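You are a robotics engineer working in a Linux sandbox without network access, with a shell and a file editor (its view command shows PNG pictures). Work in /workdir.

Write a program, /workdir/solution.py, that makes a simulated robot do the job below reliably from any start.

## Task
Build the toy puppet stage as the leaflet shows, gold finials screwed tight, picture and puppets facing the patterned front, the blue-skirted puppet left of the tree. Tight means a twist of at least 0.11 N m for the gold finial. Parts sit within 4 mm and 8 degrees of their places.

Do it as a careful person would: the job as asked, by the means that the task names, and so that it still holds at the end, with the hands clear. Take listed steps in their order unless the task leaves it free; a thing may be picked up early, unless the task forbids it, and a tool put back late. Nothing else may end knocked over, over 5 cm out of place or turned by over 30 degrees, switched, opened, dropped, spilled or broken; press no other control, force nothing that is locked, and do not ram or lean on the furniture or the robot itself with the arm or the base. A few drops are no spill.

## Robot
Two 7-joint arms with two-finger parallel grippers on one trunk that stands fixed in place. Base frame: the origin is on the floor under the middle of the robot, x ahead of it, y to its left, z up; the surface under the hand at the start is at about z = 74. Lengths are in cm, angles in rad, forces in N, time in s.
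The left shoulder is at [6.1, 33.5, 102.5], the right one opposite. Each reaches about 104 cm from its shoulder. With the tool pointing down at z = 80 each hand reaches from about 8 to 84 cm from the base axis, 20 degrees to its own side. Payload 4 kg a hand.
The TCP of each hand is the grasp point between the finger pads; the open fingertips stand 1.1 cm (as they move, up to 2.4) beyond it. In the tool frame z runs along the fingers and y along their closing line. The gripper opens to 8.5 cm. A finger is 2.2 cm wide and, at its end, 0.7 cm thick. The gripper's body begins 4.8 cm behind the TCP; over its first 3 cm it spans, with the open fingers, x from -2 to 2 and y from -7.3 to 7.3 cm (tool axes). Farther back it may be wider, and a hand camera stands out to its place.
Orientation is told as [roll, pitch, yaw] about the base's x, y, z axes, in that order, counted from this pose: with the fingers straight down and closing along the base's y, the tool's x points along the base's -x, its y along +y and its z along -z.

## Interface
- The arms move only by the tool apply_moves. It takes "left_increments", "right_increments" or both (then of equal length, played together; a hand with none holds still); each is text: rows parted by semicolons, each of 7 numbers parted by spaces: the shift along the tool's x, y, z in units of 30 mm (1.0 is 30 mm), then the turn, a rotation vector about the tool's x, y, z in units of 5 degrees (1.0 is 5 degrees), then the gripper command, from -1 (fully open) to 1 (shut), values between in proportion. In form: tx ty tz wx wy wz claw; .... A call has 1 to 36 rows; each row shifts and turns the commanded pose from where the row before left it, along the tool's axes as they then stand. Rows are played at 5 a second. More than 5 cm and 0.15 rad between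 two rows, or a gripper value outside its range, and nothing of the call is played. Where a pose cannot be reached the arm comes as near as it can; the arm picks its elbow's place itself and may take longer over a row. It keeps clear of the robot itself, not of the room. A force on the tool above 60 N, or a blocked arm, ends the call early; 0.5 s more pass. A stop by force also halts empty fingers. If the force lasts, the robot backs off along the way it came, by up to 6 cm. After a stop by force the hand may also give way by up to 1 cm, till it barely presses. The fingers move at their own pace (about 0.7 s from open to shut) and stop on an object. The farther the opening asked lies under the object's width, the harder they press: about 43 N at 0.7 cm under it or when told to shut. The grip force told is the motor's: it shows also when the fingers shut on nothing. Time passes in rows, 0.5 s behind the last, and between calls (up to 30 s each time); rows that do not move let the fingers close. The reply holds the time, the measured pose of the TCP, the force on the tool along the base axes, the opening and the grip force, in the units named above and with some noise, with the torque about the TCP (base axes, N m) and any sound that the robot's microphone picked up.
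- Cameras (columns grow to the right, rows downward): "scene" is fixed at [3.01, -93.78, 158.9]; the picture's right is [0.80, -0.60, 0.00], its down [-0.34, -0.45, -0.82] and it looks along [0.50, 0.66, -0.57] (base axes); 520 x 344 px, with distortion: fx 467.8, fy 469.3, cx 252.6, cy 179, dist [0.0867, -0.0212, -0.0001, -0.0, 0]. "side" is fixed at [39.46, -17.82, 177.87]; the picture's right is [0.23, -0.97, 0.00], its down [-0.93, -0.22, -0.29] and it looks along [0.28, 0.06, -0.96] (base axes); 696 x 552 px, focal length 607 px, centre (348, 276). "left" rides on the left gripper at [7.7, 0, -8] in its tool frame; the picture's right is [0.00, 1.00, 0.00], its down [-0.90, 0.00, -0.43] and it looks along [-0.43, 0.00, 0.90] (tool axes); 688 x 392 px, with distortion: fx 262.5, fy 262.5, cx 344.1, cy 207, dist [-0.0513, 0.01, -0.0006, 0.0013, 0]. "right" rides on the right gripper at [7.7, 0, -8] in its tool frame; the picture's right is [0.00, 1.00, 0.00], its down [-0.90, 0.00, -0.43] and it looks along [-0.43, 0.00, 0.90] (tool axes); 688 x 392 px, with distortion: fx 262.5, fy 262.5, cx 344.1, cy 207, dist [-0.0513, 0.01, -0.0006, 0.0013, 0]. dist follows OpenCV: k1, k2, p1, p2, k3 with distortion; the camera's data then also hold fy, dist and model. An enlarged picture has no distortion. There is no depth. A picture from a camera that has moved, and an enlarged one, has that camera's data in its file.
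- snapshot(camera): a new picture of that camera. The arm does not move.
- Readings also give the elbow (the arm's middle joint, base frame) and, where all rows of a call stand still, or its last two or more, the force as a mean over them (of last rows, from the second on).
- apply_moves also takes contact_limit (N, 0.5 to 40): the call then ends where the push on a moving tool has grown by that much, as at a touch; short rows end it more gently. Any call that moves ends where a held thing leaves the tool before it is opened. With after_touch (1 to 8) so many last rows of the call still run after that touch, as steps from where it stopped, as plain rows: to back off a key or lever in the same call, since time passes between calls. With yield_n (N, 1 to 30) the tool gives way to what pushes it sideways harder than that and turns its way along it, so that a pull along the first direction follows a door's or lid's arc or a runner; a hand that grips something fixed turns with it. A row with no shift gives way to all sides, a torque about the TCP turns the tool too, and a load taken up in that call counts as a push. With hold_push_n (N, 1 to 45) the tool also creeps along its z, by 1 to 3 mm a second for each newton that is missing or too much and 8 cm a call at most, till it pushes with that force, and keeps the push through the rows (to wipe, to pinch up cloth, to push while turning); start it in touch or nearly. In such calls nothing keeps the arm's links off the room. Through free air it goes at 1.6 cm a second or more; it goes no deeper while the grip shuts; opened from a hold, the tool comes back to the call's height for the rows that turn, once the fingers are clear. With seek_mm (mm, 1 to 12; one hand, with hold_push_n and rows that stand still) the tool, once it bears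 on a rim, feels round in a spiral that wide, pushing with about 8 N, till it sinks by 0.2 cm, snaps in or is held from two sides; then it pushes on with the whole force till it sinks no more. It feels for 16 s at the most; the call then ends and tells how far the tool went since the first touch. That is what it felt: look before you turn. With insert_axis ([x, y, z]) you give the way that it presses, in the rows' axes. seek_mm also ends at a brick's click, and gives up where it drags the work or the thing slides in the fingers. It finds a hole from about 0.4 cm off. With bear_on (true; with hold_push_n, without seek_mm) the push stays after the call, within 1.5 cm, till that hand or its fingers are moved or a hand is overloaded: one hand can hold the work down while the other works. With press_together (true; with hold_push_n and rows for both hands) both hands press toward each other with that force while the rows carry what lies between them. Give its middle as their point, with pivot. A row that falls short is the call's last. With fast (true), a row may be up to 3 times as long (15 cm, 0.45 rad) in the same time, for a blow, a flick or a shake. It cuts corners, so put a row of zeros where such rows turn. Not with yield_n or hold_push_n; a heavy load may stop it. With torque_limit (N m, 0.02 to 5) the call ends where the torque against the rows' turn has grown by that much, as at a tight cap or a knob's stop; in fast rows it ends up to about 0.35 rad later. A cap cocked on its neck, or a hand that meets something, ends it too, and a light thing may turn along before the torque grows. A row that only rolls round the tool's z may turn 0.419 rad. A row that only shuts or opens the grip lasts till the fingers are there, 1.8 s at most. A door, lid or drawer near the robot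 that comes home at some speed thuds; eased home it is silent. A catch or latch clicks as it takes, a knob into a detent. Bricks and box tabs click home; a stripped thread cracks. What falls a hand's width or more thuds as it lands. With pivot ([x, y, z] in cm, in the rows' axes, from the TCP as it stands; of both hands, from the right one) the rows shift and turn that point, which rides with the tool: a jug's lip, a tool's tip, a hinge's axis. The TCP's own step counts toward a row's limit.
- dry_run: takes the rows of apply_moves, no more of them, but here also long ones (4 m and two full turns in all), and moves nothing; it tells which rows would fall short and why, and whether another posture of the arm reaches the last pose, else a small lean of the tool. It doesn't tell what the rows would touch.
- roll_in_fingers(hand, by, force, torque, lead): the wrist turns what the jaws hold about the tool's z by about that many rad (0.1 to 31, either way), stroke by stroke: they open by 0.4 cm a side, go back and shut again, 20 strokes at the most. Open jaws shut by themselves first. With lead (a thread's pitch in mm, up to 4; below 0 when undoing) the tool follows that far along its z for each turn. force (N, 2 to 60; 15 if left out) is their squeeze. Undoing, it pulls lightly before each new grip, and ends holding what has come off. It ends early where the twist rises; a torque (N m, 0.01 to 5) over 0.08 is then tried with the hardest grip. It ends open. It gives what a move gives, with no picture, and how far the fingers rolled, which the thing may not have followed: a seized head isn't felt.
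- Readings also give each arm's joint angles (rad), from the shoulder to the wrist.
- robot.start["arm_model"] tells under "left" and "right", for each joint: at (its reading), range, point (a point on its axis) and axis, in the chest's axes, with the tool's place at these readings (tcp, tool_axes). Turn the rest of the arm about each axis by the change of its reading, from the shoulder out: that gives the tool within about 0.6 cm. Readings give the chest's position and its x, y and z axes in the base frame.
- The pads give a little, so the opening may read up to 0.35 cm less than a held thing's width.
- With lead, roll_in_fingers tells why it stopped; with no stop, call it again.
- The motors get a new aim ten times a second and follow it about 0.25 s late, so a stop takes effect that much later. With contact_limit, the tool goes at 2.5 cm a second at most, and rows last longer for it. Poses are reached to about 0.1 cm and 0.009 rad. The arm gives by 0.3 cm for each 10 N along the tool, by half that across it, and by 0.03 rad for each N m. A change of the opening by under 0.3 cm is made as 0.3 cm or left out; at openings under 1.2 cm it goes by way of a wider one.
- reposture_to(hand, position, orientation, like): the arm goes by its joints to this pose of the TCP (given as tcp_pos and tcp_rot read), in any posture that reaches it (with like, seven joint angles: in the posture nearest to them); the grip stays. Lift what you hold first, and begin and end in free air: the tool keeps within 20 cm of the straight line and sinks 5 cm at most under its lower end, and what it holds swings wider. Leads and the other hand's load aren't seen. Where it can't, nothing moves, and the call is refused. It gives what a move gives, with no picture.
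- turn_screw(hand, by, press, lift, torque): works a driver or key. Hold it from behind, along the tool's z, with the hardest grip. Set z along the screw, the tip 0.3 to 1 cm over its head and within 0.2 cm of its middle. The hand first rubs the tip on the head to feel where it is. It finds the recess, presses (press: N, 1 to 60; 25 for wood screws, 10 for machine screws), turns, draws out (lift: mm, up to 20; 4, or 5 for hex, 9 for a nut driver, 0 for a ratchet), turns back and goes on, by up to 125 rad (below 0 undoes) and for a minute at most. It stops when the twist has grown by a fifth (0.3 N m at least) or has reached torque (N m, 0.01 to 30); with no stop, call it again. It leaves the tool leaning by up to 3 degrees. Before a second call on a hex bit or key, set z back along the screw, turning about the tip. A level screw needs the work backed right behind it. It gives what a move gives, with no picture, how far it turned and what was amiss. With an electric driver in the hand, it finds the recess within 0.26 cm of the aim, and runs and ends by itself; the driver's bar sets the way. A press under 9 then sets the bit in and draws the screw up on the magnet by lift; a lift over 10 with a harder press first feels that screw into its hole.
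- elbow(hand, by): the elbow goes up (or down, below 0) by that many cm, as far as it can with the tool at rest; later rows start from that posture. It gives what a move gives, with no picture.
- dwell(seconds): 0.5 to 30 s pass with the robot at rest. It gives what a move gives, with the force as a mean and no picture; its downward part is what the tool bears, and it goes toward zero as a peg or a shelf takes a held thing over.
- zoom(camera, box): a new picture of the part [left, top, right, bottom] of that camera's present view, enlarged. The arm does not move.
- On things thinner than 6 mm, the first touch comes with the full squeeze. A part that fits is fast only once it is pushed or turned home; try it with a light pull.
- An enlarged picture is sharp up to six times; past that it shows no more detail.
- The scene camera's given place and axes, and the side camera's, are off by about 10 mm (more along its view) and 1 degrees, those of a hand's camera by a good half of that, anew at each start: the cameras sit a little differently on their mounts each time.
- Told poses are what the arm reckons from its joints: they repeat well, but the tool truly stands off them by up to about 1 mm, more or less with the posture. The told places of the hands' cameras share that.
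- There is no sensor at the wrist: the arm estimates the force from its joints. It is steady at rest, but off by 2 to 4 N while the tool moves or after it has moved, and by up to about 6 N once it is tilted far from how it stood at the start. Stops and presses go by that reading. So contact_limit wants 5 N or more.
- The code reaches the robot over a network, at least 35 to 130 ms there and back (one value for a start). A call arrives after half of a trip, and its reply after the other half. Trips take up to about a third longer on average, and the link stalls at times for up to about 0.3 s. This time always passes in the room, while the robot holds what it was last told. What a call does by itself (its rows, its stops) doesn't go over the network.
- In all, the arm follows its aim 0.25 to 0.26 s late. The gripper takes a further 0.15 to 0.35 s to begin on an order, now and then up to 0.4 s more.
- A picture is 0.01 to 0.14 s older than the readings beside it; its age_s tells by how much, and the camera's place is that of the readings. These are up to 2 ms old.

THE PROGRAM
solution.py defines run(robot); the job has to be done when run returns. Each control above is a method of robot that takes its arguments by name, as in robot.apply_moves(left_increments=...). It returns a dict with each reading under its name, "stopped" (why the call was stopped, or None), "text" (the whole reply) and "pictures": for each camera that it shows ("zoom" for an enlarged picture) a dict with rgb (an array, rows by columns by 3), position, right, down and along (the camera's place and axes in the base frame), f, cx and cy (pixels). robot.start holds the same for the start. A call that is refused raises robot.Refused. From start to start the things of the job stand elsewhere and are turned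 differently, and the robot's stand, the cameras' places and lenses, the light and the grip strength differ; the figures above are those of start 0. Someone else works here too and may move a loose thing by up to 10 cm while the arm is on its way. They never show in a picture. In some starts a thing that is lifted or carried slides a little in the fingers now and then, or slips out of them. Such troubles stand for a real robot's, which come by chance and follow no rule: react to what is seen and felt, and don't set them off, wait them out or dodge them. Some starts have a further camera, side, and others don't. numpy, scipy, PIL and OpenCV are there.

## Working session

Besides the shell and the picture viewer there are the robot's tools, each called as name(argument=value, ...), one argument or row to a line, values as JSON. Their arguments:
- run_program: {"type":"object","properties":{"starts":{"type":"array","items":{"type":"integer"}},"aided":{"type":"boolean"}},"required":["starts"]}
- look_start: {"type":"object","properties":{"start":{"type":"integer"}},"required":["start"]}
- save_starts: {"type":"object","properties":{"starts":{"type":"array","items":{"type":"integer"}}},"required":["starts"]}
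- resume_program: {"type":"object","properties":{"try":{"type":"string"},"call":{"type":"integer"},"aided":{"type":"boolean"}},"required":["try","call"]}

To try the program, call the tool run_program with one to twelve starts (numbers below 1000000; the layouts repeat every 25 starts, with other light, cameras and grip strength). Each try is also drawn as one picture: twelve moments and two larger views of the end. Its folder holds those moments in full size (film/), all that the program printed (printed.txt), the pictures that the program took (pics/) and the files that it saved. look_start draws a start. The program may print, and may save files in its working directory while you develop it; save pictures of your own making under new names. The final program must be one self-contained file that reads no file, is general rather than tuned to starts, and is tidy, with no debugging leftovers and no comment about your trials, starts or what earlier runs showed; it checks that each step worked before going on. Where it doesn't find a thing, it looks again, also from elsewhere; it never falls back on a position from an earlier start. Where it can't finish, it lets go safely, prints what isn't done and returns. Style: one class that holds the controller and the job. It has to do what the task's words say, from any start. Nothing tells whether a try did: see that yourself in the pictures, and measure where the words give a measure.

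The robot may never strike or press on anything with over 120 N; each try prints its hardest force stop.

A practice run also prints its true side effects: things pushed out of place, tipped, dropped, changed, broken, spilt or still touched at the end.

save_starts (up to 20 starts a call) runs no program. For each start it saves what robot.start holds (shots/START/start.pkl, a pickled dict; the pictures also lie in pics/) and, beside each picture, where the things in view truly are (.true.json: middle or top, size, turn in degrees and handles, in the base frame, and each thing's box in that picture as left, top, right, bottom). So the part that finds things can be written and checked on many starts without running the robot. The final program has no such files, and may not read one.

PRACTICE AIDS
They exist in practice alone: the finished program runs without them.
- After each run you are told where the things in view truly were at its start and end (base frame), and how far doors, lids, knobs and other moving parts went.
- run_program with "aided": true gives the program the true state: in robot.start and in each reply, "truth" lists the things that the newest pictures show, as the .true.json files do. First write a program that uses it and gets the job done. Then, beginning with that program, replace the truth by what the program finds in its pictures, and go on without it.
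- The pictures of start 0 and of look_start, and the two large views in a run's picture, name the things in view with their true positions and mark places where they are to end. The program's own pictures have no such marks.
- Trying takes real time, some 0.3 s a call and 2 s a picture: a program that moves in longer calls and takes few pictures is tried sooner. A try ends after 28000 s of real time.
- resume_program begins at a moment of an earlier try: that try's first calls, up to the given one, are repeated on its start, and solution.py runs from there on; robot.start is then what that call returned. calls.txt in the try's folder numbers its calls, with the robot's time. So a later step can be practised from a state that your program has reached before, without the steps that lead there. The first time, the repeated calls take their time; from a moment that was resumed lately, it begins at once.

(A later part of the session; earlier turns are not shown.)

```bash
cd /workdir; cat work/src/d_arm.py work/src/e_plan.py
```

```text
# ---------------------------------------------------------------------------- arm and hand

WIDEST = 8.5
CAMERA_AT = (7.7, 0, -8)
ROOMY = 4.0


def fingertip(opening):
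    """How far the fingertips stand beyond the TCP."""
    return np.sqrt(5.71 ** 2 - (opening / 2 - 0.49) ** 2) - 3.2


def hand_balls(opening):
    """The gripper, its camera and the wrist as balls (x, y, z, radius) in the tool frame."""
    lean = np.arcsin((np.clip(opening, 0, WIDEST) / 2 - 0.49) / 5.71)
    swing = np.array([np.sin(lean), np.cos(lean)]) * 5.71
    shut = 0.72 - lean
    inner, outer = np.array([1.27, -7.66]), np.array([3.06, -8.3])
    knee = outer + 3.17 * np.array([np.cos(shut - 0.12), np.sin(shut - 0.12)])
    tip, face = fingertip(opening), opening / 2
    chains = [((face + 0.35, tip - 0.35), (face + 0.35, tip - 3.4), 6, (-0.75, 0, 0.75), 0.35),
              ((face + 0.85, tip - 1.3), (face + 0.95, tip - 4.2), 4, (-0.3, 0.3), 0.55),
              (outer + swing, knee, 6, (-0.65, 0.65), 0.72),
              (inner + swing + (0.6, 0), inner + swing + (1, 0), 1, (-0.65, 0.65), 0.72),
              (inner + 0.85 * swing + (0.15, 0), inner, 5, (-1.4, 0, 1.4), 0.55),
              ((knee + outer) / 2, outer, 2, (-0.65, 0.65), 0.8)]
    balls = [(x, side * y, z, radius) for start, end, count, across, radius in chains
             for y, z in np.linspace(start, end, count) for x in across for side in SIDES]
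    balls += [(0, y, -6.9, 2.1) for y in (-1.6, 1.6)]
    balls += [(0, 0, z, 3.9) for z in (-11, -14, -17, -20)]
    balls += [(0, 0, z, 4.7) for z in (-24, -27.5, -31)]
    balls += [(x, y, -10.1, 2) for x in (-4.2, 5.5, 8.2) for y in (-0.8, 0.8)]
    balls += [(5.9, y, -15.2, 2.1) for y in (-2.8, 0, 2.8)]
    return np.array(balls)


def arm_of(model, chest):
    """An arm's joints as twists in the base frame, with its shoulder and its links' lengths."""
    axes, points = unit(np.array(model["axis"])) @ chest[:3, :3].T, place(chest, model["point"])
    twists = np.zeros((7, 4, 4))
    twists[:, :3, :3], twists[:, :3, 3] = np.cross(np.eye(3), axes[:, None]), np.cross(points, axes)
    rotation = Rotation.from_matrix(np.transpose(model["tool_axes"])).as_matrix()
    low, high = np.transpose(model["range"])
    arm = Record(at=np.array(model["at"]), low=low, high=high, twists=twists,
                 squares=twists @ twists, tool=chest @ pose(model["tcp"], rotation),
                 lines=np.stack([np.c_[points, np.ones(7)], np.c_[axes, np.zeros(7)]], 2))
    tool, points, axes = forward(arm, np.zeros(7))
    arm.upper, arm.lower, arm.hand = np.diff(np.r_[points[[1, 3, 5], 2], tool[2, 3]])
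    arm.shoulder, arm.reach = np.r_[points[0, :2], points[1, 2]], arm.upper + arm.lower - 0.5
    arm.signs, arm.stretched = np.sign(axes[range(7), [2, 1] * 3 + [2]]), tool[:3, :3]
    return arm


def forward(arm, joints):
    """The tool's pose, and a point and the direction of each joint's axis."""
    angles = (joints - arm.at)[:, None, None]
    steps = np.eye(4) + np.sin(angles) * arm.twists + (1 - np.cos(angles)) * arm.squares
    frames = np.array(list(itertools.accumulate(steps, np.matmul)))
    lines = frames @ arm.lines
    return frames[-1] @ arm.tool, lines[:, :3, 0], lines[:, :3, 1]


def wrist_of(arm, tools):
    """From the shoulder to the wrist."""
    return tools[..., :3, 3] - arm.hand * tools[..., :3, 2] - arm.shoulder


def within_reach(arm, tool):
    """The pose, drawn level toward the shoulder if the arm is too short for it."""
    wrist = wrist_of(arm, tool)
    spare = np.sqrt(max((arm.reach - 0.1) ** 2 - wrist[2] ** 2, 0)) - norm(wrist[:2])
    return shifted(tool, min(spare, 0) * unit(wrist * (1, 1, 0)))


def leant_back(arm, tool):
    """The pose, tilted about the TCP toward the shoulder if the arm is too short for it."""
    pull = within_reach(arm, tool)[:3, 3] - tool[:3, 3]
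    return within_reach(arm, about(tool[:3, 3], np.cross(pull, tool[:3, 2]) / arm.hand) @ tool)


def postures(arm, tool):
    """The joint angles that give a pose, with the elbow swung to various sides."""
    def angles(frames):
        return np.c_[np.arctan2(frames[:, 1, 2], frames[:, 0, 2]), np.arccos(frames[:, 2, 2]),
                     np.arctan2(frames[:, 2, 1], -frames[:, 2, 0])]

    wrist = wrist_of(arm, tool)
    span, ahead = min(norm(wrist), arm.reach), unit(wrist)
    out = np.clip((arm.upper ** 2 - arm.lower ** 2 + span ** 2) / (2 * span), 0, arm.upper - 0.1)
    aside, swings = unit(np.cross(Z, ahead)), spaced(1.2, 0.15)[:, None]
    elbows = out * ahead + np.sqrt(arm.upper ** 2 - out ** 2) * (
        np.cos(swings) * np.cross(ahead, aside) + np.sin(swings) * aside)
    first, second = unit(elbows), unit(span * ahead - elbows)
    hinge = unit(np.cross(first, second))
    upper, lower = (np.stack([np.cross(hinge, link), hinge, link], 2) for link in (first, second))
    joints = np.c_[angles(upper), np.arccos((first * second).sum(1)),
                   angles(lower.transpose(0, 2, 1) @ tool[:3, :3] @ arm.stretched.T)]
    for first in (0, 4):
        flipped = joints.copy()
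        flipped[:, first:first + 3] = joints[:, first:first + 3] * (1, -1, 1) + (np.pi, 0, np.pi)
        joints = np.vstack([joints, flipped])
    joints = (joints * arm.signs + np.pi) % (2 * np.pi) - np.pi
    return joints[((joints > arm.low + 0.12) & (joints < arm.high - 0.12)).all(1)]


def strain(arm, joints):
    """A cost for postures near the joints' stops, twisted, or with the elbow swung out or back."""
    room = np.minimum(joints - arm.low, arm.high - joints)[..., [0, 1, 2, 4, 5, 6]]
    twisted = np.maximum(np.abs(joints[..., [0, 2, 4]]) - (1.4, 1.0, 1.3), 0)
    return ((10 * np.maximum(0.5 - room, 0) ** 2).sum(-1) + twisted ** 2 @ (2, 2, 0.3)
            + 2 * (np.sin(joints[..., 1]) * np.sin(joints[..., 2])) ** 2
            + 8 * np.maximum(0.4 - joints[..., 1], 0) ** 2)


def easiest(arm, tool):
    """The posture of least strain for a pose, or None."""
    options = postures(arm, tool)
    return options[strain(arm, options).argmin()] if len(options) else None


def follow(arm, joints, path):
    """The postures in which an arm follows a path with the least motion.

    None if a joint would come to its stop, or whirl round near a singular posture.
    """
    low = np.minimum(arm.low + 0.1, joints - 0.03)
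    high = np.maximum(arm.high - 0.1, joints + 0.03)
    trail = []
    for goal in path:
        tool, points, axes = forward(arm, joints)
        error = np.r_[goal[:3, 3] - tool[:3, 3], 30 * turn_of(goal[:3, :3] @ tool[:3, :3].T)]
        slopes = np.c_[np.cross(axes, tool[:3, 3] - points), 30 * axes]
        step = slopes @ np.linalg.solve(slopes.T @ slopes + 0.5 * np.eye(6), error)
        joints = joints + step
        joints[3] = max(joints[3], 0.15)
        if ((joints < low) | (joints > high)).any() or norm(error) > 8 or norm(step[::2]) > 0.3:
            return None
        trail.append(joints)
    return np.array(trail)


def link_balls(arm, joints):
    """The upper arm and the forearm as balls in the base frame."""
    points = forward(arm, joints)[1]
    return np.vstack([np.linspace([*arm.shoulder, 6], [*points[3], 7], 8),
                      np.linspace([*points[3], 6.5], [*points[5], 5.5], 7)[1:]])


def carried(balls, tools):
    """Balls of the tool frame at each of several poses of the tool."""
    tools = np.reshape(tools, (-1, 4, 4))
    centres = balls[:, :3] @ tools[:, :3, :3].transpose(0, 2, 1) + tools[:, None, :3, 3]
    return np.dstack([centres, np.tile(balls[:, 3], (len(tools), 1))])


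def clearance(balls, parts):
    """For each set of balls, the least gap to the parts, up to what counts as roomy."""
    centres, radii = balls[..., :3].reshape(-1, 3), balls[..., 3].ravel()
    gaps = np.full(len(radii), ROOMY)
    for part in parts:
        local, form = place(inv(part.pose), centres), part.form
        outside = np.maximum(form.low.min(0) - local, local - form.high.max(0)).max(1)
        near = outside - radii < gaps
        if near.any():
            gaps[near] = np.minimum(gaps[near], distance(form, local[near]) - radii[near])
    return gaps.reshape(balls.shape[:-1]).min(-1)


def ball_gap(balls, others):
    """For each set of balls, the least gap to some other balls."""
    spans = (balls[..., :3] ** 2).sum(-1)[..., None] + (others[:, :3] ** 2).sum(1)
    spans = np.sqrt(np.maximum(spans - 2 * balls[..., :3] @ others[:, :3].T, 0))
    return (spans - balls[..., 3:] - others[:, 3]).min((-1, -2))


def paced(path, gaps, longest):
    """One pose a row along a path, slowly at its ends and where things are near."""
    lengths, angles = apart(path[:-1], path[1:])
    swept = lengths + 12 * angles
    from_end = np.minimum(np.cumsum(swept), np.cumsum(swept[::-1])[::-1])
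    stride = np.minimum(1.2 + 1.1 * np.maximum(gaps[1:], 0), 0.8 + 0.6 * from_end)
    rows = np.max([swept / stride, lengths / longest, angles / 0.14], 0)
    clock = np.r_[0, np.cumsum(rows + 1e-6)]
    marks = np.interp(np.linspace(0, clock[-1], int(clock[-1]) + 2)[1:], clock, range(len(path)))
    starts = np.minimum(marks.astype(int), len(path) - 2)
    return [between(path[k], path[k + 1], mark - k) for k, mark in zip(starts, marks)]
# ------------------------------------------------------------------------------- handling

WIDE_GAP, SMALL_GAP, LEAST_GAP = 1.2, 0.7, 0.45  # beside each open finger


def pinch(kind, tip, along, across, width, gap, cost):
    """A grip with the fingertips at a point of a part."""
    rotation = np.c_[np.cross(across, along), across, along]
    depth = 30 - cast(SHAPES[kind], tip - 30 * along, along[None])[0][0]
    return Record(pose=pose(tip - fingertip(width) * along, rotation), depth=np.clip(depth, 3, 8),
                  width=width, gap=gap, cost=cost)


def pinches(kind, closings, width, points, tilts, bites, lowest=-np.inf, best=0):
    """Ways to pinch a standing part, tilted from upright about the closing line.

    The fingertips reach a bite beyond a point, but no lower than `lowest`. The first closing
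    line, point and bite and the tilt `best` are liked most.
    """
    grips = []
    for (c, closing), (p, point), (b, bite), tilt, side in itertools.product(
            enumerate(closings), enumerate(np.array(points, float)), enumerate(bites),
            sorted({*tilts, *np.negative(tilts)}), SIDES):
        angle = np.radians(tilt)
        along = turn(angle * closing) @ unit(closing[2] * closing - Z)
        if abs(tilt) < 80:
            bite = min(bite, (point[2] - lowest - 1.1 * abs(np.sin(angle))) / np.cos(angle))
        grips.append(pinch(kind, point + bite * along, along, side * closing, width, WIDE_GAP,
                           abs(abs(tilt) - best) / 15 + c + 0.4 * p + 0.5 * b))
    return grips


def narrowed(grip):
    """A grip with the fingers barely open, for want of room."""
    return Record(**{**vars(grip), "gap": LEAST_GAP, "cost": grip.cost + 4})


def spare_pinches(part, frame, others):
    """Ways to pinch a part from above however it lies, each as deep as the things round it allow."""
    down, bites, grips = -frame[2, :3], np.arange(1.5, -0.25, -0.1), []
    for k, (closing, width, point) in enumerate(FALLEN[part.kind].handles):
        closing = unit(np.cross(down, Z + 0.001 * X)) if closing is None else closing
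        if abs(closing @ down) > 0.9:
            continue
        straight = unit(down - closing * (closing @ down))
        for tilt, side in itertools.product(np.radians(spaced(70, 10)), SIDES):
            along = turn(tilt * closing) @ straight
            tool = pinch(part.kind, point, along, side * closing, width, 0, 0).pose
            tools = copies(tool, bites[:, None] * along)
            apt = clearance(carried(hand_balls(width + 0.5), tools),
                            [Record(form=part.form, pose=np.eye(4))]) > 0
            for gap, cost in ((SMALL_GAP, 2), (LEAST_GAP, 4)):
                balls = np.vstack([hand_balls(width + more) for more in (0, 2 * gap)])
                free = apt & (clearance(carried(balls, frame @ tools), others) > 0.16)
                if free.any():
                    bite = bites[free.argmax()]
                    grips.append(pinch(part.kind, point + bite * along, along, side * closing, width,
                                       gap, cost + 0.3 * k + tilt ** 2 + 2 * max(0.8 - bite, 0)))
                    break
    return grips


def takeover(held_at, width, options):
    """The best of some (cost, grip) options that a hand at a pose on the part leaves room for."""
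    def swept(tool, width, gap):
        balls = np.vstack([hand_balls(width + more) for more in (0, 2 * gap)])
        return carried(balls, [tool @ pose(-back * Z) for back in (0, 1.5, 3, 6)])

    giving, best = swept(held_at, width, SMALL_GAP), (np.inf, None)
    for cost, grip in options:
        if cost < best[0] - 0.3 and held_at[:3, 2] @ grip.pose[:3, 2] < 0.5:
            taking = swept(grip.pose, grip.width, grip.gap)
            room = min(*ball_gap(taking, giving[0]), *ball_gap(giving, taking[0]))
            if room > 0.5 and cost + max(2.5 - room, 0) < best[0]:
                best = cost + max(2.5 - room, 0), grip
    return best


def handling(tips, depth, grips, twins=1, hover=(0, 0, 3), short=0.0, inset=0.0, axles=()):
    """How a kind of part goes in.

    Its tips sink by `depth` into their mouths, or stop `short` of that; each is aimed an `inset`
    toward the other. It looks the same in `twins` turns about z. It is first measured at `hover`
    from where the tips meet the mouths. Between the pads it may roll about the z of its `axles`.
    """
    tips = np.array(tips, float)
    return Record(tips=tips, mouths=tips + depth * Z - inset * np.sign(tips) * Y, depth=depth,
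                  grips=grips, twins=twins, hover=np.array(hover, float), short=short, axles=axles)


def both_ends(y, z):
    return [(0, y, z), (0, -y, z)]


def puppet_handling(kind):
    return handling([(0, 0, -1.77)], 1.77, pinches(
        kind, [Y], 1.85, [(0, 0, 6.7)], (0, 15, 30, 45), [1.4], 5.15), axles=[np.eye(4)])


OFF_THE_ARCH = turn(-0.14 * Y) @ X  # a closing line that leans the knuckles clear of the gable
HANDLING = {
    "post": handling([(0, 0, -1.7)], 1.7, pinches(
        "post", [Y, X], 2.0, [(0, 0, 9.5), (0, 0, 7), (0, 0, 12)], range(45, 136, 15), [1.8],
        best=45)),
    "backdrop": handling(both_ends(11.8, 0), 15, pinches(
        "backdrop", [X], 0.5, [(0, y, 14.8) for y in (0, 2, -2, 4, -4, 6, -6, 8, -8, 10, -10)],
        range(0, 61, 10), [3.8, 5, 6.2]), hover=(-3.5, 0, 1), inset=0.13),
    "gable": handling(both_ends(STUD_AT[1], 0), 2.8, pinches(
        "gable", [X], 1.3, [(0, 0, 3.7)], (0, 10, 20, 30, 40), [2, 0.7], 1.85), twins=2),
    "finial": handling([(0, 0, 0)], 1.2, pinches(
        "finial", [Y], 2.5, [(0, 0, 1.4)], (0, 15, 30, 40, 50), [1], 0.3), twins=12, short=0.5),
    "trestle": handling([(0, 0, -1.7)], 1.7, pinches(
        "trestle", [Y], 1.4, [(0, 0, 2.3)], (0, 15, 30, 45), [2], 0.6), twins=2),
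    "trunk": handling(both_ends(TRESTLE_AT[1], -1.35), 2.25, pinches(
        "trunk", [OFF_THE_ARCH, X], 3.3, [(0, 0, 0), *both_ends(3, 0)], (0, 15, 30), [1.2], -0.85),
        twins=2, hover=(-2, 0, 2), inset=0.06, axles=[pose(rotation=turn(np.pi / 2 * X))]),
    "tree": handling([(0, 0, -1.77)], 1.77, pinches(
        "tree", [X], 0.6, [(0, 0, 5.5)], (0, 15, 30, 45), [1.8])),
    "blue puppet": puppet_handling("blue puppet"), "red puppet": puppet_handling("red puppet"),
}


def toppled(tilt, axis=Y, rolls=1, about_axis=Z):
    return [turn(np.radians(tilt) * axis) @ turn(k * 2 * np.pi / rolls * about_axis)
            for k in range(rolls)]


def fallen(rests, *handles):
    """The turns in which a fallen part may rest, and its handles: closing line, width and points.
    A round part has no closing line of its own."""
    return Record(rests=rests, handles=[(closing, width, np.array(point, float))
                                        for closing, width, points in handles for point in points])


def heights(*levels):
    return [level * Z for level in levels]


FALLEN_PUPPET = fallen(toppled(93, rolls=8), (None, 1.85, heights(6.7)), (None, 2.55, heights(1.1)))
FALLEN = {
    "post": fallen(toppled(90, rolls=4), *((closing, 2.0, heights(7.5, 10, 5, 12.5, 2.5))
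                                           for closing in (X, Y))),
    "backdrop": fallen(toppled(0) + toppled(45, rolls=2) + toppled(90, rolls=2),
                       (X, 0.5, [*both_ends(10, 7.4), *both_ends(10, 12.8), *both_ends(10, 2)])),
    "gable": fallen(toppled(0) + toppled(92), (Z, 1.6, both_ends(10.3, 0.8) + both_ends(12, 0.8))),
    "finial": fallen(toppled(0) + toppled(90), (None, 2.5, heights(0.9))),
    "trestle": fallen(toppled(90, X) + toppled(90) + toppled(180), (X, 4.4, heights(1.6)),
                      (Y, 1.4, heights(1.2))),
    "trunk": fallen(toppled(0, rolls=8, about_axis=Y), *(
        (turn(roll * Y) @ X, width, [0 * Y, *both_ends(3.5, 0), *both_ends(7, 0)])
        for roll, width in ((0, 3.3), (0.7, 3.3), (-0.7, 3.3), (np.pi / 2, 2.8)))),
    "tree": fallen(toppled(90), (Y, 5.6, heights(2.9)), (X, 0.6, [*both_ends(1.5, 3), 6.5 * Z])),
    "blue puppet": FALLEN_PUPPET, "red puppet": FALLEN_PUPPET,
}

# The leaflet's steps: name, kind, place and turn on the floor, and what each tip goes into.
HALF_TURN = turn(np.pi * Z)
POSTS, TRESTLES = ("left post", "right post"), ("left trestle", "right trestle")
FINIALS = ("left finial", "right finial")
STEPS = [
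    ("right post", "post", pose((POST_AT[0], -POST_AT[1], 0)), ["floor"]),
    ("left post", "post", pose((*POST_AT, 0), HALF_TURN), ["floor"]),
    ("backdrop", "backdrop", pose((POST_AT[0], 0, 0)), POSTS),
    ("gable", "gable", pose((POST_AT[0], 0, 15)), POSTS),
    ("right finial", "finial", pose((STUD_AT[0], -STUD_AT[1], 16.6)), ["right post"]),
    ("left finial", "finial", pose((*STUD_AT, 16.6)), ["left post"]),
    ("right trestle", "trestle", pose((TRESTLE_AT[0], -TRESTLE_AT[1], 0)), ["floor"]),
    ("left trestle", "trestle", pose((*TRESTLE_AT, 0)), ["floor"]),
    ("trunk", "trunk", pose((TRESTLE_AT[0], 0, 3.3)), TRESTLES),
    ("tree", "tree", pose((TRESTLE_AT[0], 0, 4.7)), ["trunk"]),
    ("blue puppet", "blue puppet", pose((TRESTLE_AT[0], FIGURE_STEP, 4.7)), ["trunk"]),
    ("red puppet", "red puppet", pose((TRESTLE_AT[0], -FIGURE_STEP, 4.7)), ["trunk"]),
]

# Where parts stand in their holders. The three figures may take their sockets in any order.
FIGURES = ("tree", "red puppet", "blue puppet")
FIGURE_SOCKETS = [pose((-4.75, y, 0)) for y in (9, 0.5, -8)]
PACKINGS = {
    "floor": [{}],
    "post holder": [{"right post": pose((5.5, -5, 0)), "left post": pose((5.5, 5, 0), HALF_TURN),
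                     "right trestle": pose((-4.5, -5, 0)), "left trestle": pose((-4.5, 5, 0))}],
    "figure holder": [{"backdrop": pose((5.95, 0, -1.8)), **dict(zip(order, FIGURE_SOCKETS))}
                      for order in itertools.permutations(FIGURES)],
}

# Room that the hands keep out of, from the floor's foot: the wall, and the cabinet with its fan.
ROOM = [block((36, 60), 150, (0, 150)), block((-17, 45), (61, 110), (0, 18)),
        block((-5, 36), (62, 110), (18, 65))]
TABLE = block((-26, 60), 150, (-10, 0))

# How far things may be from where they are thought to be: along and about a frame's axes.
SLIDING = (0.5, 0.5, 0.03, 0.001, 0.001, 0.06)
RESTING = (0.06, 0.06, 0.02, 0.001, 0.001, 0.003)
STANDING = (0.04, 0.04, 0.02, 0.003, 0.003, 0.01)
SWAYING = (0.03, 0.03, 0.02, 0.012, 0.012, 0.01)
TIPPING = (0.1, 0.1, 0.02, 0.03, 0.03, 0.02)
CENTRING = (0.3, 0.3, 0.01, 0.001, 0.001, 0.001)
LOOSE = (0.3, 0.3, 0.3, 0.04, 0.04, 0.06)
LYING = (0.5, 0.5, 0.15, 0.02, 0.02, 0.3)
LEANING = (0.5, 0.5, 0.5, 0.15, 0.15, 0.15)
ROLLING = (0.001, 0.001, 0.001, 0.001, 0.001, 0.12)
PINCHED = (0.4, 0.15, 0.4, 0.005, 0.08, 0.005)

AWKWARD = 9  # the cost of a grip that is better handed over
LEVELS = np.array([0, 1.2, 2.3])  # on the table, against a board and on it
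TOUCH = 6  # N
CROSSED = 2.2  # the doubt that is left by two good lines of sight
LEAD = 1.0  # of a long part's first tip over its second
STROKE_STEP, SHORT_STROKE = 0.14, 3  # rad, steps
LIGHT, FIRM = 0.4, 0.75  # squeezes; the light one slips round a finial at about 0.15 N m
ATTEMPTS = 5
MEETING_SPACE = (42, -12, 102), (57, 12, 112)
LOOKOUTS = [(0, 0, 0), (6, 10, 0), (6, -12, 0), (-4, 0, -8)]
TRIAL_OFFSETS = np.array([0 * X, 0 * X, X, -X, Y, -Y, *(1.4 * grid(SIDES, SIDES, [0]))]) * 0.07
```

```bash
cd /workdir; sed -n 1,480p work/src/f_job.py
```

```text
# -------------------------------------------------------------------------------- the job

class StageBuilder:
    """Drives both arms and builds the stage. A step that goes wrong raises RuntimeError."""

    def __init__(self, robot):
        self.robot, self.state = robot, robot.start
        chest = pose(self.state["chest position"], np.transpose(self.state["chest axes"]))
        self.arms = {hand: arm_of(self.state["arm_model"][hand], chest) for hand in HANDS}
        self.jaws = dict.fromkeys(HANDS, WIDEST)
        self.held = dict.fromkeys(HANDS)
        self.mounts = {hand: np.eye(4) for hand in HANDS}
        self.bias = {hand: np.zeros(3) for hand in HANDS}
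        self.lenses, self.grey, self.dice = {}, {}, np.random.default_rng(0)
        for hand in HANDS:
            picture = self.state["pictures"][hand]
            mount = inv(self.tool(hand)) @ camera_of(picture)
            self.bias[hand] = picture["position"] - place(self.tool(hand), CAMERA_AT)
            self.lenses[hand] = Record(
                mount=pose(CAMERA_AT, mount[:3, :3]), f=picture["f"], cx=picture["cx"],
                cy=picture["cy"], size=np.array(picture["rgb"].shape[1::-1], float))
        self.table = TABLE_Z
        self.room = [self.keep_out(block((30, 150), 150, (0, TABLE_Z + 21)), np.eye(4))]
        self.parts = {name: Record(name=name, kind=kind, seat=seat, supports=supports)
                      for name, kind, seat, supports in STEPS}
        for name in ("leaflet", *PACKINGS):
            self.parts[name] = Record(name=name, kind=name, seat=np.eye(4), supports=())
        for part in self.parts.values():
            vars(part).update(form=SHAPES[part.kind], use=HANDLING.get(part.kind), pose=None,
                              base=None, done=False, fallen=False, fit=0.0, seen=0.0, haunts=[],
                              tried=np.empty((0, 4, 4)),
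                              packings=[dict(packing) for packing in PACKINGS.get(part.name, ())])

    @staticmethod
    def keep_out(corners, frame):
        return Record(form=shape([piece("black", corners)], 1), pose=frame)

    # ------------------------------------------------------------------------ what is where

    def tool(self, hand):
        rotation = Rotation.from_euler("xyz", self.state[hand + "_tcp_rot"]).as_matrix()
        return pose(self.state[hand + "_tcp_pos"] + self.bias[hand], rotation @ TOOL_DOWN)

    def joints(self, hand):
        return np.array(self.state[hand + "_joint angles"])

    def camera(self, hand):
        return self.tool(hand) @ self.lenses[hand].mount @ self.mounts[hand]

    def known(self, without=None):
        return [part for part in self.parts.values()
                if part.pose is not None and part is not without]

    def holding(self, part):
        return next((hand for hand in HANDS if self.held[hand] is part), None)

    def group(self, base):
        """A board and the parts that stand in it."""
        return [part for part in self.known() if base.name in (part.name, part.base)]

    def load_balls(self, hand):
        """The hand and what it holds, as balls in the tool frame."""
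        opening, part = self.state[hand + "_opening"], self.held[hand]
        balls = [hand_balls(width) for width in {opening, max(opening, self.jaws[hand])}]
        if part:
            balls.append(np.insert(place(part.in_hand, part.form.skin), 3, 0.1, axis=1))
        return np.vstack(balls)

    def bulk(self, hand):
        """A whole arm with its load, as a few large balls in the base frame."""
        balls = self.load_balls(hand)
        _, spread = np.unique((balls[:, :3] / 4).round(), axis=0, return_index=True)
        balls = np.vstack([balls[balls[:, 3] >= 2], balls[spread] * (1, 1, 1, 0) + (0, 0, 0, 2.5)])
        return np.vstack([carried(balls, self.tool(hand))[0],
                          link_balls(self.arms[hand], self.joints(hand))])

    def robot_balls(self, hand):
        balls = carried(hand_balls(self.state[hand + "_opening"]), self.tool(hand))[0]
        return np.vstack([balls, link_balls(self.arms[hand], self.joints(hand))])

    # ------------------------------------------------------------------------------- moving

    def call(self, control, **arguments):
        self.state = reply = {**self.state, **getattr(self.robot, control)(**arguments)}
        for hand, part in self.held.items():
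            if part and reply[hand + "_opening"] < 0.5 * part.grip.width:
                self.held[hand], part.pose = None, None
                raise RuntimeError(f"the {part.name} slipped out of the fingers")
            if part:
                part.pose = self.tool(hand) @ part.in_hand
        return reply

    def play(self, hand, poses, **limits):
        """Takes a hand through poses, one a row. Tells whether nothing stopped it."""
        claw = np.clip(1 - 2 * self.jaws[hand] / WIDEST, -1, 1)
        if poses:
            poses = line(self.tool(hand), poses[0], 4.9, 0.145) + poses[1:]
        steps = [inv(here) @ there for here, there in zip([self.tool(hand), *poses], poses)]
        rows = [" ".join(f"{value:.5f}" for value in (*step[:3, 3] / 3,
                                                      *np.degrees(turn_of(step)) / 5, claw))
                for step in steps + [np.eye(4)]]
        for first in range(0, len(rows), 36):
            increments = {hand + "_increments": ";".join(rows[first:first + 36])}
            if self.call("apply_moves", **increments, **limits)["stopped"]:
                return False
        return True

    def set_jaws(self, hand, opening):
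        self.jaws[hand] = opening
        self.play(hand, [])

    def slide(self, hand, goal, step=0.6):
        self.play(hand, line(self.tool(hand), goal, step, step / 12))

    def feel(self, hand, goal, step=0.4):
        """Goes straight and gently toward a pose. Tells whether it got there without a touch."""
        for _ in range(8):
            before = self.tool(hand)
            if self.play(hand, line(before, goal, step, step / 12), contact_limit=TOUCH):
                return True
            if apart(before, self.tool(hand))[0] < 0.25 + step:
                break
        return False

    def settle(self, hand, goal, point, tolerance=0.025):
        """Nudges the tool until a point that rides with it stands where `goal` puts it."""
        local = place(inv(goal), point)
        for attempt in range(7):
            tool = self.tool(hand)
            error = point - place(tool, local)
            askew = apart(tool, goal)[1] > 0.009 + tolerance / 10 and attempt < 2
            if not askew and norm(error * (1, 1, 0.3)) < tolerance + 0.008 * attempt:
                return
            self.slide(hand, goal if askew else shifted(tool, error), 0.3)

    def ways(self, hand, goal):
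        """Paths to a pose, quickest first: more or less raised and drawn back, and turning
        either the short way or as the joints would."""
        arm, start, joints = self.arms[hand], self.tool(hand), self.joints(hand)

        def laid(turning, vias):
            across = [pose(at, frame[:3, :3])
                      for at, frame in zip(np.linspace(*vias, len(turning)), turning)]
            path = line(start, across[0]) + across + line(across[-1], goal)
            return np.array([start, *(within_reach(arm, tool) for tool in path[:-1]), goal])

        ends = postures(arm, goal)
        ends = ends[np.argsort(norm(ends - joints, axis=1) + 2 * strain(arm, ends))]
        corners, turnings = np.array([start[:3, 3], goal[:3, 3]]), [[start, *line(start, goal)]]
        for end in [*ends[:1], *ends[np.abs(ends - ends[:1])[:, 4:].max(1) > 2.5][:1]]:
            end = follow(arm, end, [goal] * 2)
            if end is not None:
                count = int(max(norm(end[-1] - joints) / 0.07, apart(start, goal)[0] / 1.5)) + 2
                turnings.append([forward(arm, q)[0] for q in np.linspace(joints, end[-1], count)])
        options = []
        for turning in turnings:
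            trail = follow(arm, joints, laid(turning, corners))
            if trail is None:
                continue
            angle = apart(np.array(turning[1:]), np.array(turning[:-1]))[1].sum()
            for up, back in itertools.product((0, 4, 9, 15, 23, 32), (0, 7, 15, 26)):
                vias = np.c_[np.minimum(corners[:, 0], max(corners[:, 0].max() - back, 36)),
                             corners[:, 1], np.maximum(corners[:, 2], corners[:, 2].min() + up)]
                length = norm(vias - corners, axis=1).sum() + norm(vias[1] - vias[0])
                cost = (length + 18 * angle) / 22 + 2 * strain(arm, trail[-1])
                if all(abs(cost - option[0]) > 0.02 for option in options):
                    options.append((cost, turning, vias))
            if strain(arm, trail[-1]) < 1:
                break
        for cost, turning, vias in sorted(options, key=lambda option: option[0]):
            yield cost, laid(turning, vias)

    def route(self, hand, goal, then=(), alone=False, margin=2.0):
        """A clear way to a pose from which the arm can go on through `then`, or None."""
        arm, load, other = self.arms[hand], self.load_balls(hand), self.bulk(OTHER[hand])
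        obstacles, setbacks = self.known(self.held[hand]) + self.room, 0
        for cost, path in self.ways(hand, goal):
            balls = carried(load, path)
            gaps = clearance(balls, obstacles)
            if not alone:
                gaps = np.minimum(gaps, ball_gap(balls[:, ::3], other) - 2)
            if gaps[-1] < 0 or setbacks > 4:
                return None
            lengths, angles = apart(path[:-1], path[1:])
            gone = np.r_[0, np.cumsum(lengths + 12 * angles)]
            needed = np.minimum(gaps[0] + gone / 8, gaps[-1] + (gone[-1] - gone) / 8)
            if (gaps < np.minimum(margin, needed - 0.3)).any():
                continue
            setbacks += 1
            trail = follow(arm, self.joints(hand), [*path, *then])
            if trail is None or strain(arm, trail).max() > strain(arm, trail[0]) + 6:
                continue
            links = np.array([link_balls(arm, joints) for joints in [*trail[::3], trail[-1]]])
            link_gaps = ball_gap(links, other)
            if clearance(links, obstacles).min() > margin and (
                    alone or link_gaps.min() > min(3, link_gaps[0] - 0.5)):
                hand_gaps = ball_gap(carried(load[::3], [*path, *then]), other)
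                apartness = min(link_gaps.min(), hand_gaps.min())
                return Record(cost=cost + 0.4 * max(12 - apartness, 0), apartness=apartness,
                              poses=paced(path, gaps, 2.5 if self.held[hand] else 4.5),
                              strain=strain(arm, trail[-1]))
        return None

    def best_route(self, hand, goals, alone=False, **conditions):
        """The cheapest route to one of several (cost, pose) goals."""
        arm, start, other = self.arms[hand], self.tool(hand), self.bulk(OTHER[hand])
        least = [cost + np.dot(apart(start, goal), (1, 18)) / 22 for cost, goal in goals]
        best, tried = None, 0
        for k in np.argsort(least):
            if best and (least[k] > best.cost or tried > 7) or tried > 30:
                break
            cost, goal = goals[k]
            end = easiest(arm, goal)
            if end is None or best and least[k] + 2 * strain(arm, end) > best.cost:
                continue
            if alone or ball_gap(link_balls(arm, end), other) > 4:
                route, tried = self.route(hand, goal, alone=alone, **conditions), tried + 1
                if route and (not best or route.cost + cost < best.cost):
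                    best, route.cost = route, route.cost + cost
        return best

    def ease(self, hand):
        """Raises an elbow that has drifted out to one side."""
        arm, joints = self.arms[hand], self.joints(hand)
        options = postures(arm, self.tool(hand))
        options = np.vstack([joints, options[np.abs(options - joints).max(1) < 1.8]])
        best = options[strain(arm, options).argmin()]
        rise = forward(arm, best)[1][3, 2] - forward(arm, joints)[1][3, 2]
        if strain(arm, best) < strain(arm, joints) - 0.3 and rise > 1:
            self.call("elbow", hand=hand, by=float(rise))

    def travel(self, hand, goals, then=(), right_of_way=True, needed=True):
        """Takes a hand to one of several goals; with the right of way, the other makes room."""
        for margin, afresh in ((2.0, False), (1.2, False), (0.6, True), (0.6, False)):
            if afresh and not needed:
                return False
            if afresh:
                self.unwind(hand, goals)
            self.ease(hand)
            route = right_of_way and self.best_route(hand, goals, True, then=then, margin=margin)
            if route and route.apartness < 6:
                route = self.park(OTHER[hand])
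            route = route or self.best_route(hand, goals, then=then, margin=margin)
            if route and (margin < 1 or route.strain < 4) and self.drive(hand, route):
                return True
        raise RuntimeError(f"the {hand} hand has no clear way")

    def drive(self, hand, route):
        """Follows a route. Tells whether the arm came to its end."""
        if not self.play(hand, route.poses):
            raise RuntimeError(f"the {hand} hand was held up on its way")
        return np.dot(apart(self.tool(hand), route.poses[-1]), (1, 15)) < 1.5

    def park(self, hand):
        """Takes a hand up and out to its own side."""
        arm = self.arms[hand]
        wrist = arm.shoulder + (48, 12 * SIDE[hand], 34)
        goals = [(6 * tilt, pose(wrist, turn(yaw * Z) @ turn(tilt * X) @ turn(roll * Z) @ TOOL_DOWN)
                  @ pose(arm.hand * Z))
                 for tilt, yaw, roll in np.vstack([grid([0], [0], spaced(3, 0.5)),
                                                   grid([0.7, 1.4], spaced(3, 1), spaced(3, 1))])]
        for margin in (2.0, 1.2, 0.6):
            self.ease(hand)
            route = self.best_route(hand, goals, margin=margin)
            if route and self.drive(hand, route):
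                return
        raise RuntimeError(f"the {hand} hand has no clear way back")

    def unwind(self, hand, goals):
        """Parks a hand and there turns the joints into a fresh posture that suits its goal."""
        arm = self.arms[hand]
        ends = (easiest(arm, goal) for _, goal in sorted(goals, key=lambda entry: entry[0]))
        joints = next((end for end in ends if end is not None), None)
        if joints is None:
            raise RuntimeError(f"the {hand} hand cannot reach that far")
        self.park(hand)
        joints[:4] = easiest(arm, pose(arm.shoulder + (48, 0, 1), TOOL_DOWN))[:4] * (0, 1, 0, 1)
        start, obstacles = self.joints(hand), self.known(self.held[hand]) + self.room
        shares = np.linspace(0, 1, int(np.abs((joints - start) * (*[4] * 6, 1)).max()) + 2)[1:]
        for inward, rearing in grid((0, 0.25, 0.5), (0, 0.3, 0.6)):
            detour = (inward * SIDE[hand], rearing, 0, 0, 0, 0, 0)
            trail = start + np.outer(shares, joints - start) - np.outer(np.sin(np.pi * shares), detour)
            balls = carried(self.load_balls(hand), [forward(arm, posture)[0] for posture in trail])
            if min(*clearance(balls, obstacles), *ball_gap(balls, self.bulk(OTHER[hand]))) > 3:
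                return self.reposture(hand, trail)

    def reposture(self, hand, trail):
        """Takes an arm through postures by its joints, leaving out any that it cannot reach."""
        for posture in trail:
            tool = forward(self.arms[hand], posture)[0]
            angles = Rotation.from_matrix(tool[:3, :3] @ TOOL_DOWN).as_euler("xyz")
            with contextlib.suppress(self.robot.Refused):
                self.call("reposture_to", hand=hand, position=tool[:3, 3].tolist(),
                          orientation=angles.tolist(), like=posture.tolist())

    # ------------------------------------------------------------------------------ looking

    def photo(self, hand, points=None):
        """An enlarged picture of some points, or of all that a hand's camera sees."""
        lens = self.lenses[hand]
        half = middle = lens.size / 2
        if points is not None:
            view = Record(pose=self.camera(hand), **vars(lens))
            spots = np.clip(np.transpose(project(view, points)[:2]), 0, lens.size)
            half = half * np.clip((np.ptp(spots, axis=0) / lens.size).max() * 1.15 + 0.04, 1 / 6, 1)
            middle = np.clip((spots.min(0) + spots.max(0)) / 2, half, lens.size - half)
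        box = np.r_[middle - half, middle + half].tolist()
        picture = self.call("zoom", camera=hand, box=box)["pictures"]["zoom"]
        view = Record(hand=hand, pose=camera_of(picture) @ self.mounts[hand], f=picture["f"],
                      cx=picture["cx"], cy=picture["cy"], maps=None)
        view.cover = robot_cover(view, np.vstack([self.robot_balls(side) for side in HANDS]),
                                 picture["rgb"].shape[:2])
        if hand not in self.grey:
            self.grey[hand] = table_grey(view, picture["rgb"])
        view.image = np.float32(picture["rgb"] / self.grey[hand])
        return view

    def visible(self, eye, marks, balls):
        """How much a camera would see of a tip or of its mouth, whichever is less."""
        clear = ball_depth(eye, unit(marks - eye), balls) > norm(marks - eye, axis=1)
        clear &= ~blocked(eye, marks, self.known(), 1.3)
        return min(clear[:-6].mean(), clear[-6:].mean())

    def aimed(self, hand, eye, target, roll):
        """The tool pose that has a target in the clear part of the camera's view."""
        ahead = unit(target - eye)
        right = unit(np.cross(Z, ahead))
        rotation = np.c_[right, np.cross(ahead, right), ahead] @ turn(roll * Z) @ turn(-0.17 * X)
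        return pose(eye, rotation) @ inv(self.lenses[hand].mount)

    def watch(self, hand, marks, earlier, needed):
        """Takes a hand to where it sees some marks, across the earlier lines of sight."""
        arm, target = self.arms[hand], marks.mean(0)
        self.jaws[hand] = WIDEST
        balls, goals = self.robot_balls(OTHER[hand]), []
        beside = wrist_of(arm, self.tool(OTHER[hand]))[1]
        for azimuth, rise, span in grid(np.arange(24) * np.pi / 12, (0.25, 0.5, 0.75), (30, 40, 52)):
            sight = turn(azimuth * Z) @ (np.cos(rise), 0, np.sin(rise))
            eye = target + span * sight
            if norm(eye - arm.shoulder) > arm.reach + 15 or any(sight @ old > 0.93 for old in earlier):
                continue
            tools = np.array([self.aimed(hand, eye, target, roll) for roll in spaced(2.8, 0.7)])
            wrists = wrist_of(arm, tools)
            spans, aside = norm(wrists, axis=1), (wrists[:, 1] - beside) * SIDE[hand]
            tools = tools[(spans > 34) & (spans < arm.reach - 2) & (aside > 10) & (wrists[:, 0] > 8)]
            seen = len(tools) and self.visible(eye, marks, balls)
            if seen > 0.3:
                cost = (10 * doubt([*earlier, sight]) * bool(earlier) + 25 * (1 - seen) + span / 6
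                        + 4 * abs(rise - 0.5))
                goals += [(cost, tool) for tool in tools]
        if goals:
            balls = carried(hand_balls(WIDEST)[::3], [tool for _, tool in goals])
            gaps = np.minimum(clearance(balls, self.known() + self.room),
                              ball_gap(balls, self.bulk(OTHER[hand])) - 4)
            goals = [goal for goal, gap in zip(goals, gaps) if gap > 3]
        return bool(goals) and self.travel(hand, goals, right_of_way=False, needed=needed)

    def overlook(self, shift=(0, 0, 0)):
        """Wide pictures from above the table's front edge, one with each free hand."""
        hands = [hand for hand in HANDS if not self.held[hand]]
        for hand in hands:
            self.jaws[hand] = WIDEST
            eye = np.add((38, 15 if hand == "left" else -35, self.table + 46), shift)
            self.travel(hand, [(8 * abs(roll), self.aimed(hand, eye, eye + (28, 0, -46), roll))
                               for roll in spaced(0.6, 0.15)], needed=not any(shift))
        return [self.photo(hand) for hand in hands]

    def corners(self, part):
        return place(part.pose, part.form.corners)

    def guesses(self, part, frames, views, reach):
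        """Fitted copies of a resting part, each searched for round a pose; the best first."""
        form, found = part.form, []
        shifts = grid(*[spaced(reach, form.grain)] * 2, [0])
        for frame in frames:
            turned = [about(place(frame, form.middle), share * form.yaw_step * Z) @ frame
                      for share in spaced(1, 0.5)]
            frame = match(form, views, turned, shifts, Z)[1]
            found.append(trial(part, frame, (pose(place(frame, form.middle)), SLIDING), views,
                               self.known(), (1.2, 0.6)))
        return sorted(found, key=lambda guess: -guess.score)

    def confirm(self, base, views):
        """Measures a thing, with all that stands in it, in closer pictures than some wide ones.
        Forgets it if it is not there."""
        group = self.group(base)
        corners = np.vstack([self.corners(item) for item in group])
        views = [self.photo(view.hand, corners) for view in views]
        fit([(group, pose(place(base.pose, base.form.middle)), SLIDING)], views, self.known(),
            (1.0, 0.45, 0.2))
        if borne_out(group) < 0.4:
            self.forget(base)
        elif len(base.packings) > 1:
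            self.arrange(base, views, 1, 0)

    def free_places(self, levels):
        """Where a thing may rest: on the bare table or, higher up, close to something else."""
        places = grid(np.arange(40, 96), np.arange(-70, 44), self.table + levels)
        gaps = clearance(np.insert(places + Z, 3, 0, axis=1)[:, None], self.known())
        return places[(gaps > 0.8) & ((places[:, 2] == self.table) | (gaps < 3))]

    def vacant(self, guess):
        return clearance(np.r_[place(guess.pose, guess.form.middle), 0][None], self.known()) > 0

    def search(self, part, views):
        """Looks for a thing that stands on the table."""
        frames = likely_places(part.form, views, np.eye(3), self.free_places(LEVELS[:1]), 3)
        for guess in self.guesses(part, frames, views, 1.5 + 0.12 * part.form.radius):
            if part.pose is None and guess.score > 1.1 and self.vacant(guess):
                part.pose = guess.pose
                if part.packings:
                    self.arrange(part, views, 4, 3)
                self.confirm(part, views)

    def rummage(self, part, views):
        """Looks for a part that may have fallen: in any turn, on the boards and in its sockets."""
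        views = [masked(view, [item for item in self.known() if item.use]) for view in views]
        places, tried = self.free_places(LEVELS), []
        frames = [frame for rest in FALLEN[part.kind].rests
                  for frame in likely_places(part.form, views, rest, places, 2)]
        for guess in self.guesses(part, frames + part.haunts, views, 1.5):
            middle = place(guess.pose, part.form.middle)
            if (part.pose is None and guess.score > 0.6 and len(tried) < 3 and self.vacant(guess)
                    and all(norm(middle - place_tried) > 4 for place_tried in tried)):
                tried.append(middle)
                self.examine(part, guess.pose)

    def close_views(self, part, frame):
        """Pictures of a place where a part may lie, from above and from two sides."""
        middle, sights = place(frame, part.form.middle), []
        round_it = middle + block(part.form.radius + 1, part.form.radius + 1, 2)
        hands = sorted((hand for hand in HANDS if not self.held[hand]),
                       key=lambda hand: norm(self.arms[hand].shoulder - middle))
        views = [self.photo(hand, round_it) for hand in hands]
        marks = middle + (place(frame, part.form.skin) - middle) * 0.7
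        for hand in hands[:1] * 2 + hands[1:]:
            if doubt(sights) > CROSSED and self.watch(hand, marks, sights, False):
                views.append(self.photo(hand, round_it))
                sights.append(unit(self.camera(hand)[:3, 3] - middle))
        return views

    def examine(self, part, frame):
        """Decides whether a fallen part lies near a pose, and which way up and round."""
        form, views, others = part.form, self.close_views(part, frame), self.known()
        middle, found = place(frame, form.middle), []
        places = middle * (1, 1, 0) + grid(spaced(2.5, 0.5), spaced(2.5, 0.5), self.table + LEVELS)
        starts = likely_turns(form, views, FALLEN[part.kind].rests, places) + [frame]
        for start, leaning in itertools.product(starts, (False, True)):
            start = home_in(form, views, start) if leaning else start
            freedom = pose(place(start, form.middle)), LEANING if leaning else LYING
            guess = trial(part, start, freedom, views, others, (0.6, 0.3, 0.15))
            found.append(((guess.fit - 0.45 - 0.02 * leaning) * guess.seen, guess))
        best = max(found, key=lambda entry: entry[0])[1]
        if best.fit > 0.5 and best.score > 0.9 and self.vacant(best):
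            part.pose, part.fallen = best.pose, True

    def forget(self, part):
        for item in self.group(part):
            item.pose = item.base = None

    def missing(self):
        """The things whose places are not known, but for those that stand in a board."""
        packed = [name for board in PACKINGS for name in self.parts[board].packings[0]]
        return [part for part in self.parts.values() if part.pose is None and part.name not in packed]

    def find(self, parts, method):
        """Searches for things, large ones first, from further lookouts if need be."""
        for shift in LOOKOUTS:
            parts = [part for part in parts if part.pose is None]
            views = self.overlook(shift) if parts else []
            for part in sorted(parts, key=lambda part: -part.form.radius):
                method(part, views)

    @staticmethod
    def need(*parts):
        if any(part.pose is None for part in parts):
            raise RuntimeError("not found: " + ", ".join(p.name for p in parts if p.pose is None))

    def arrange(self, board, views, quarters, reach):
        """Decides which way round a board lies, just where, and what stands where in it."""
```

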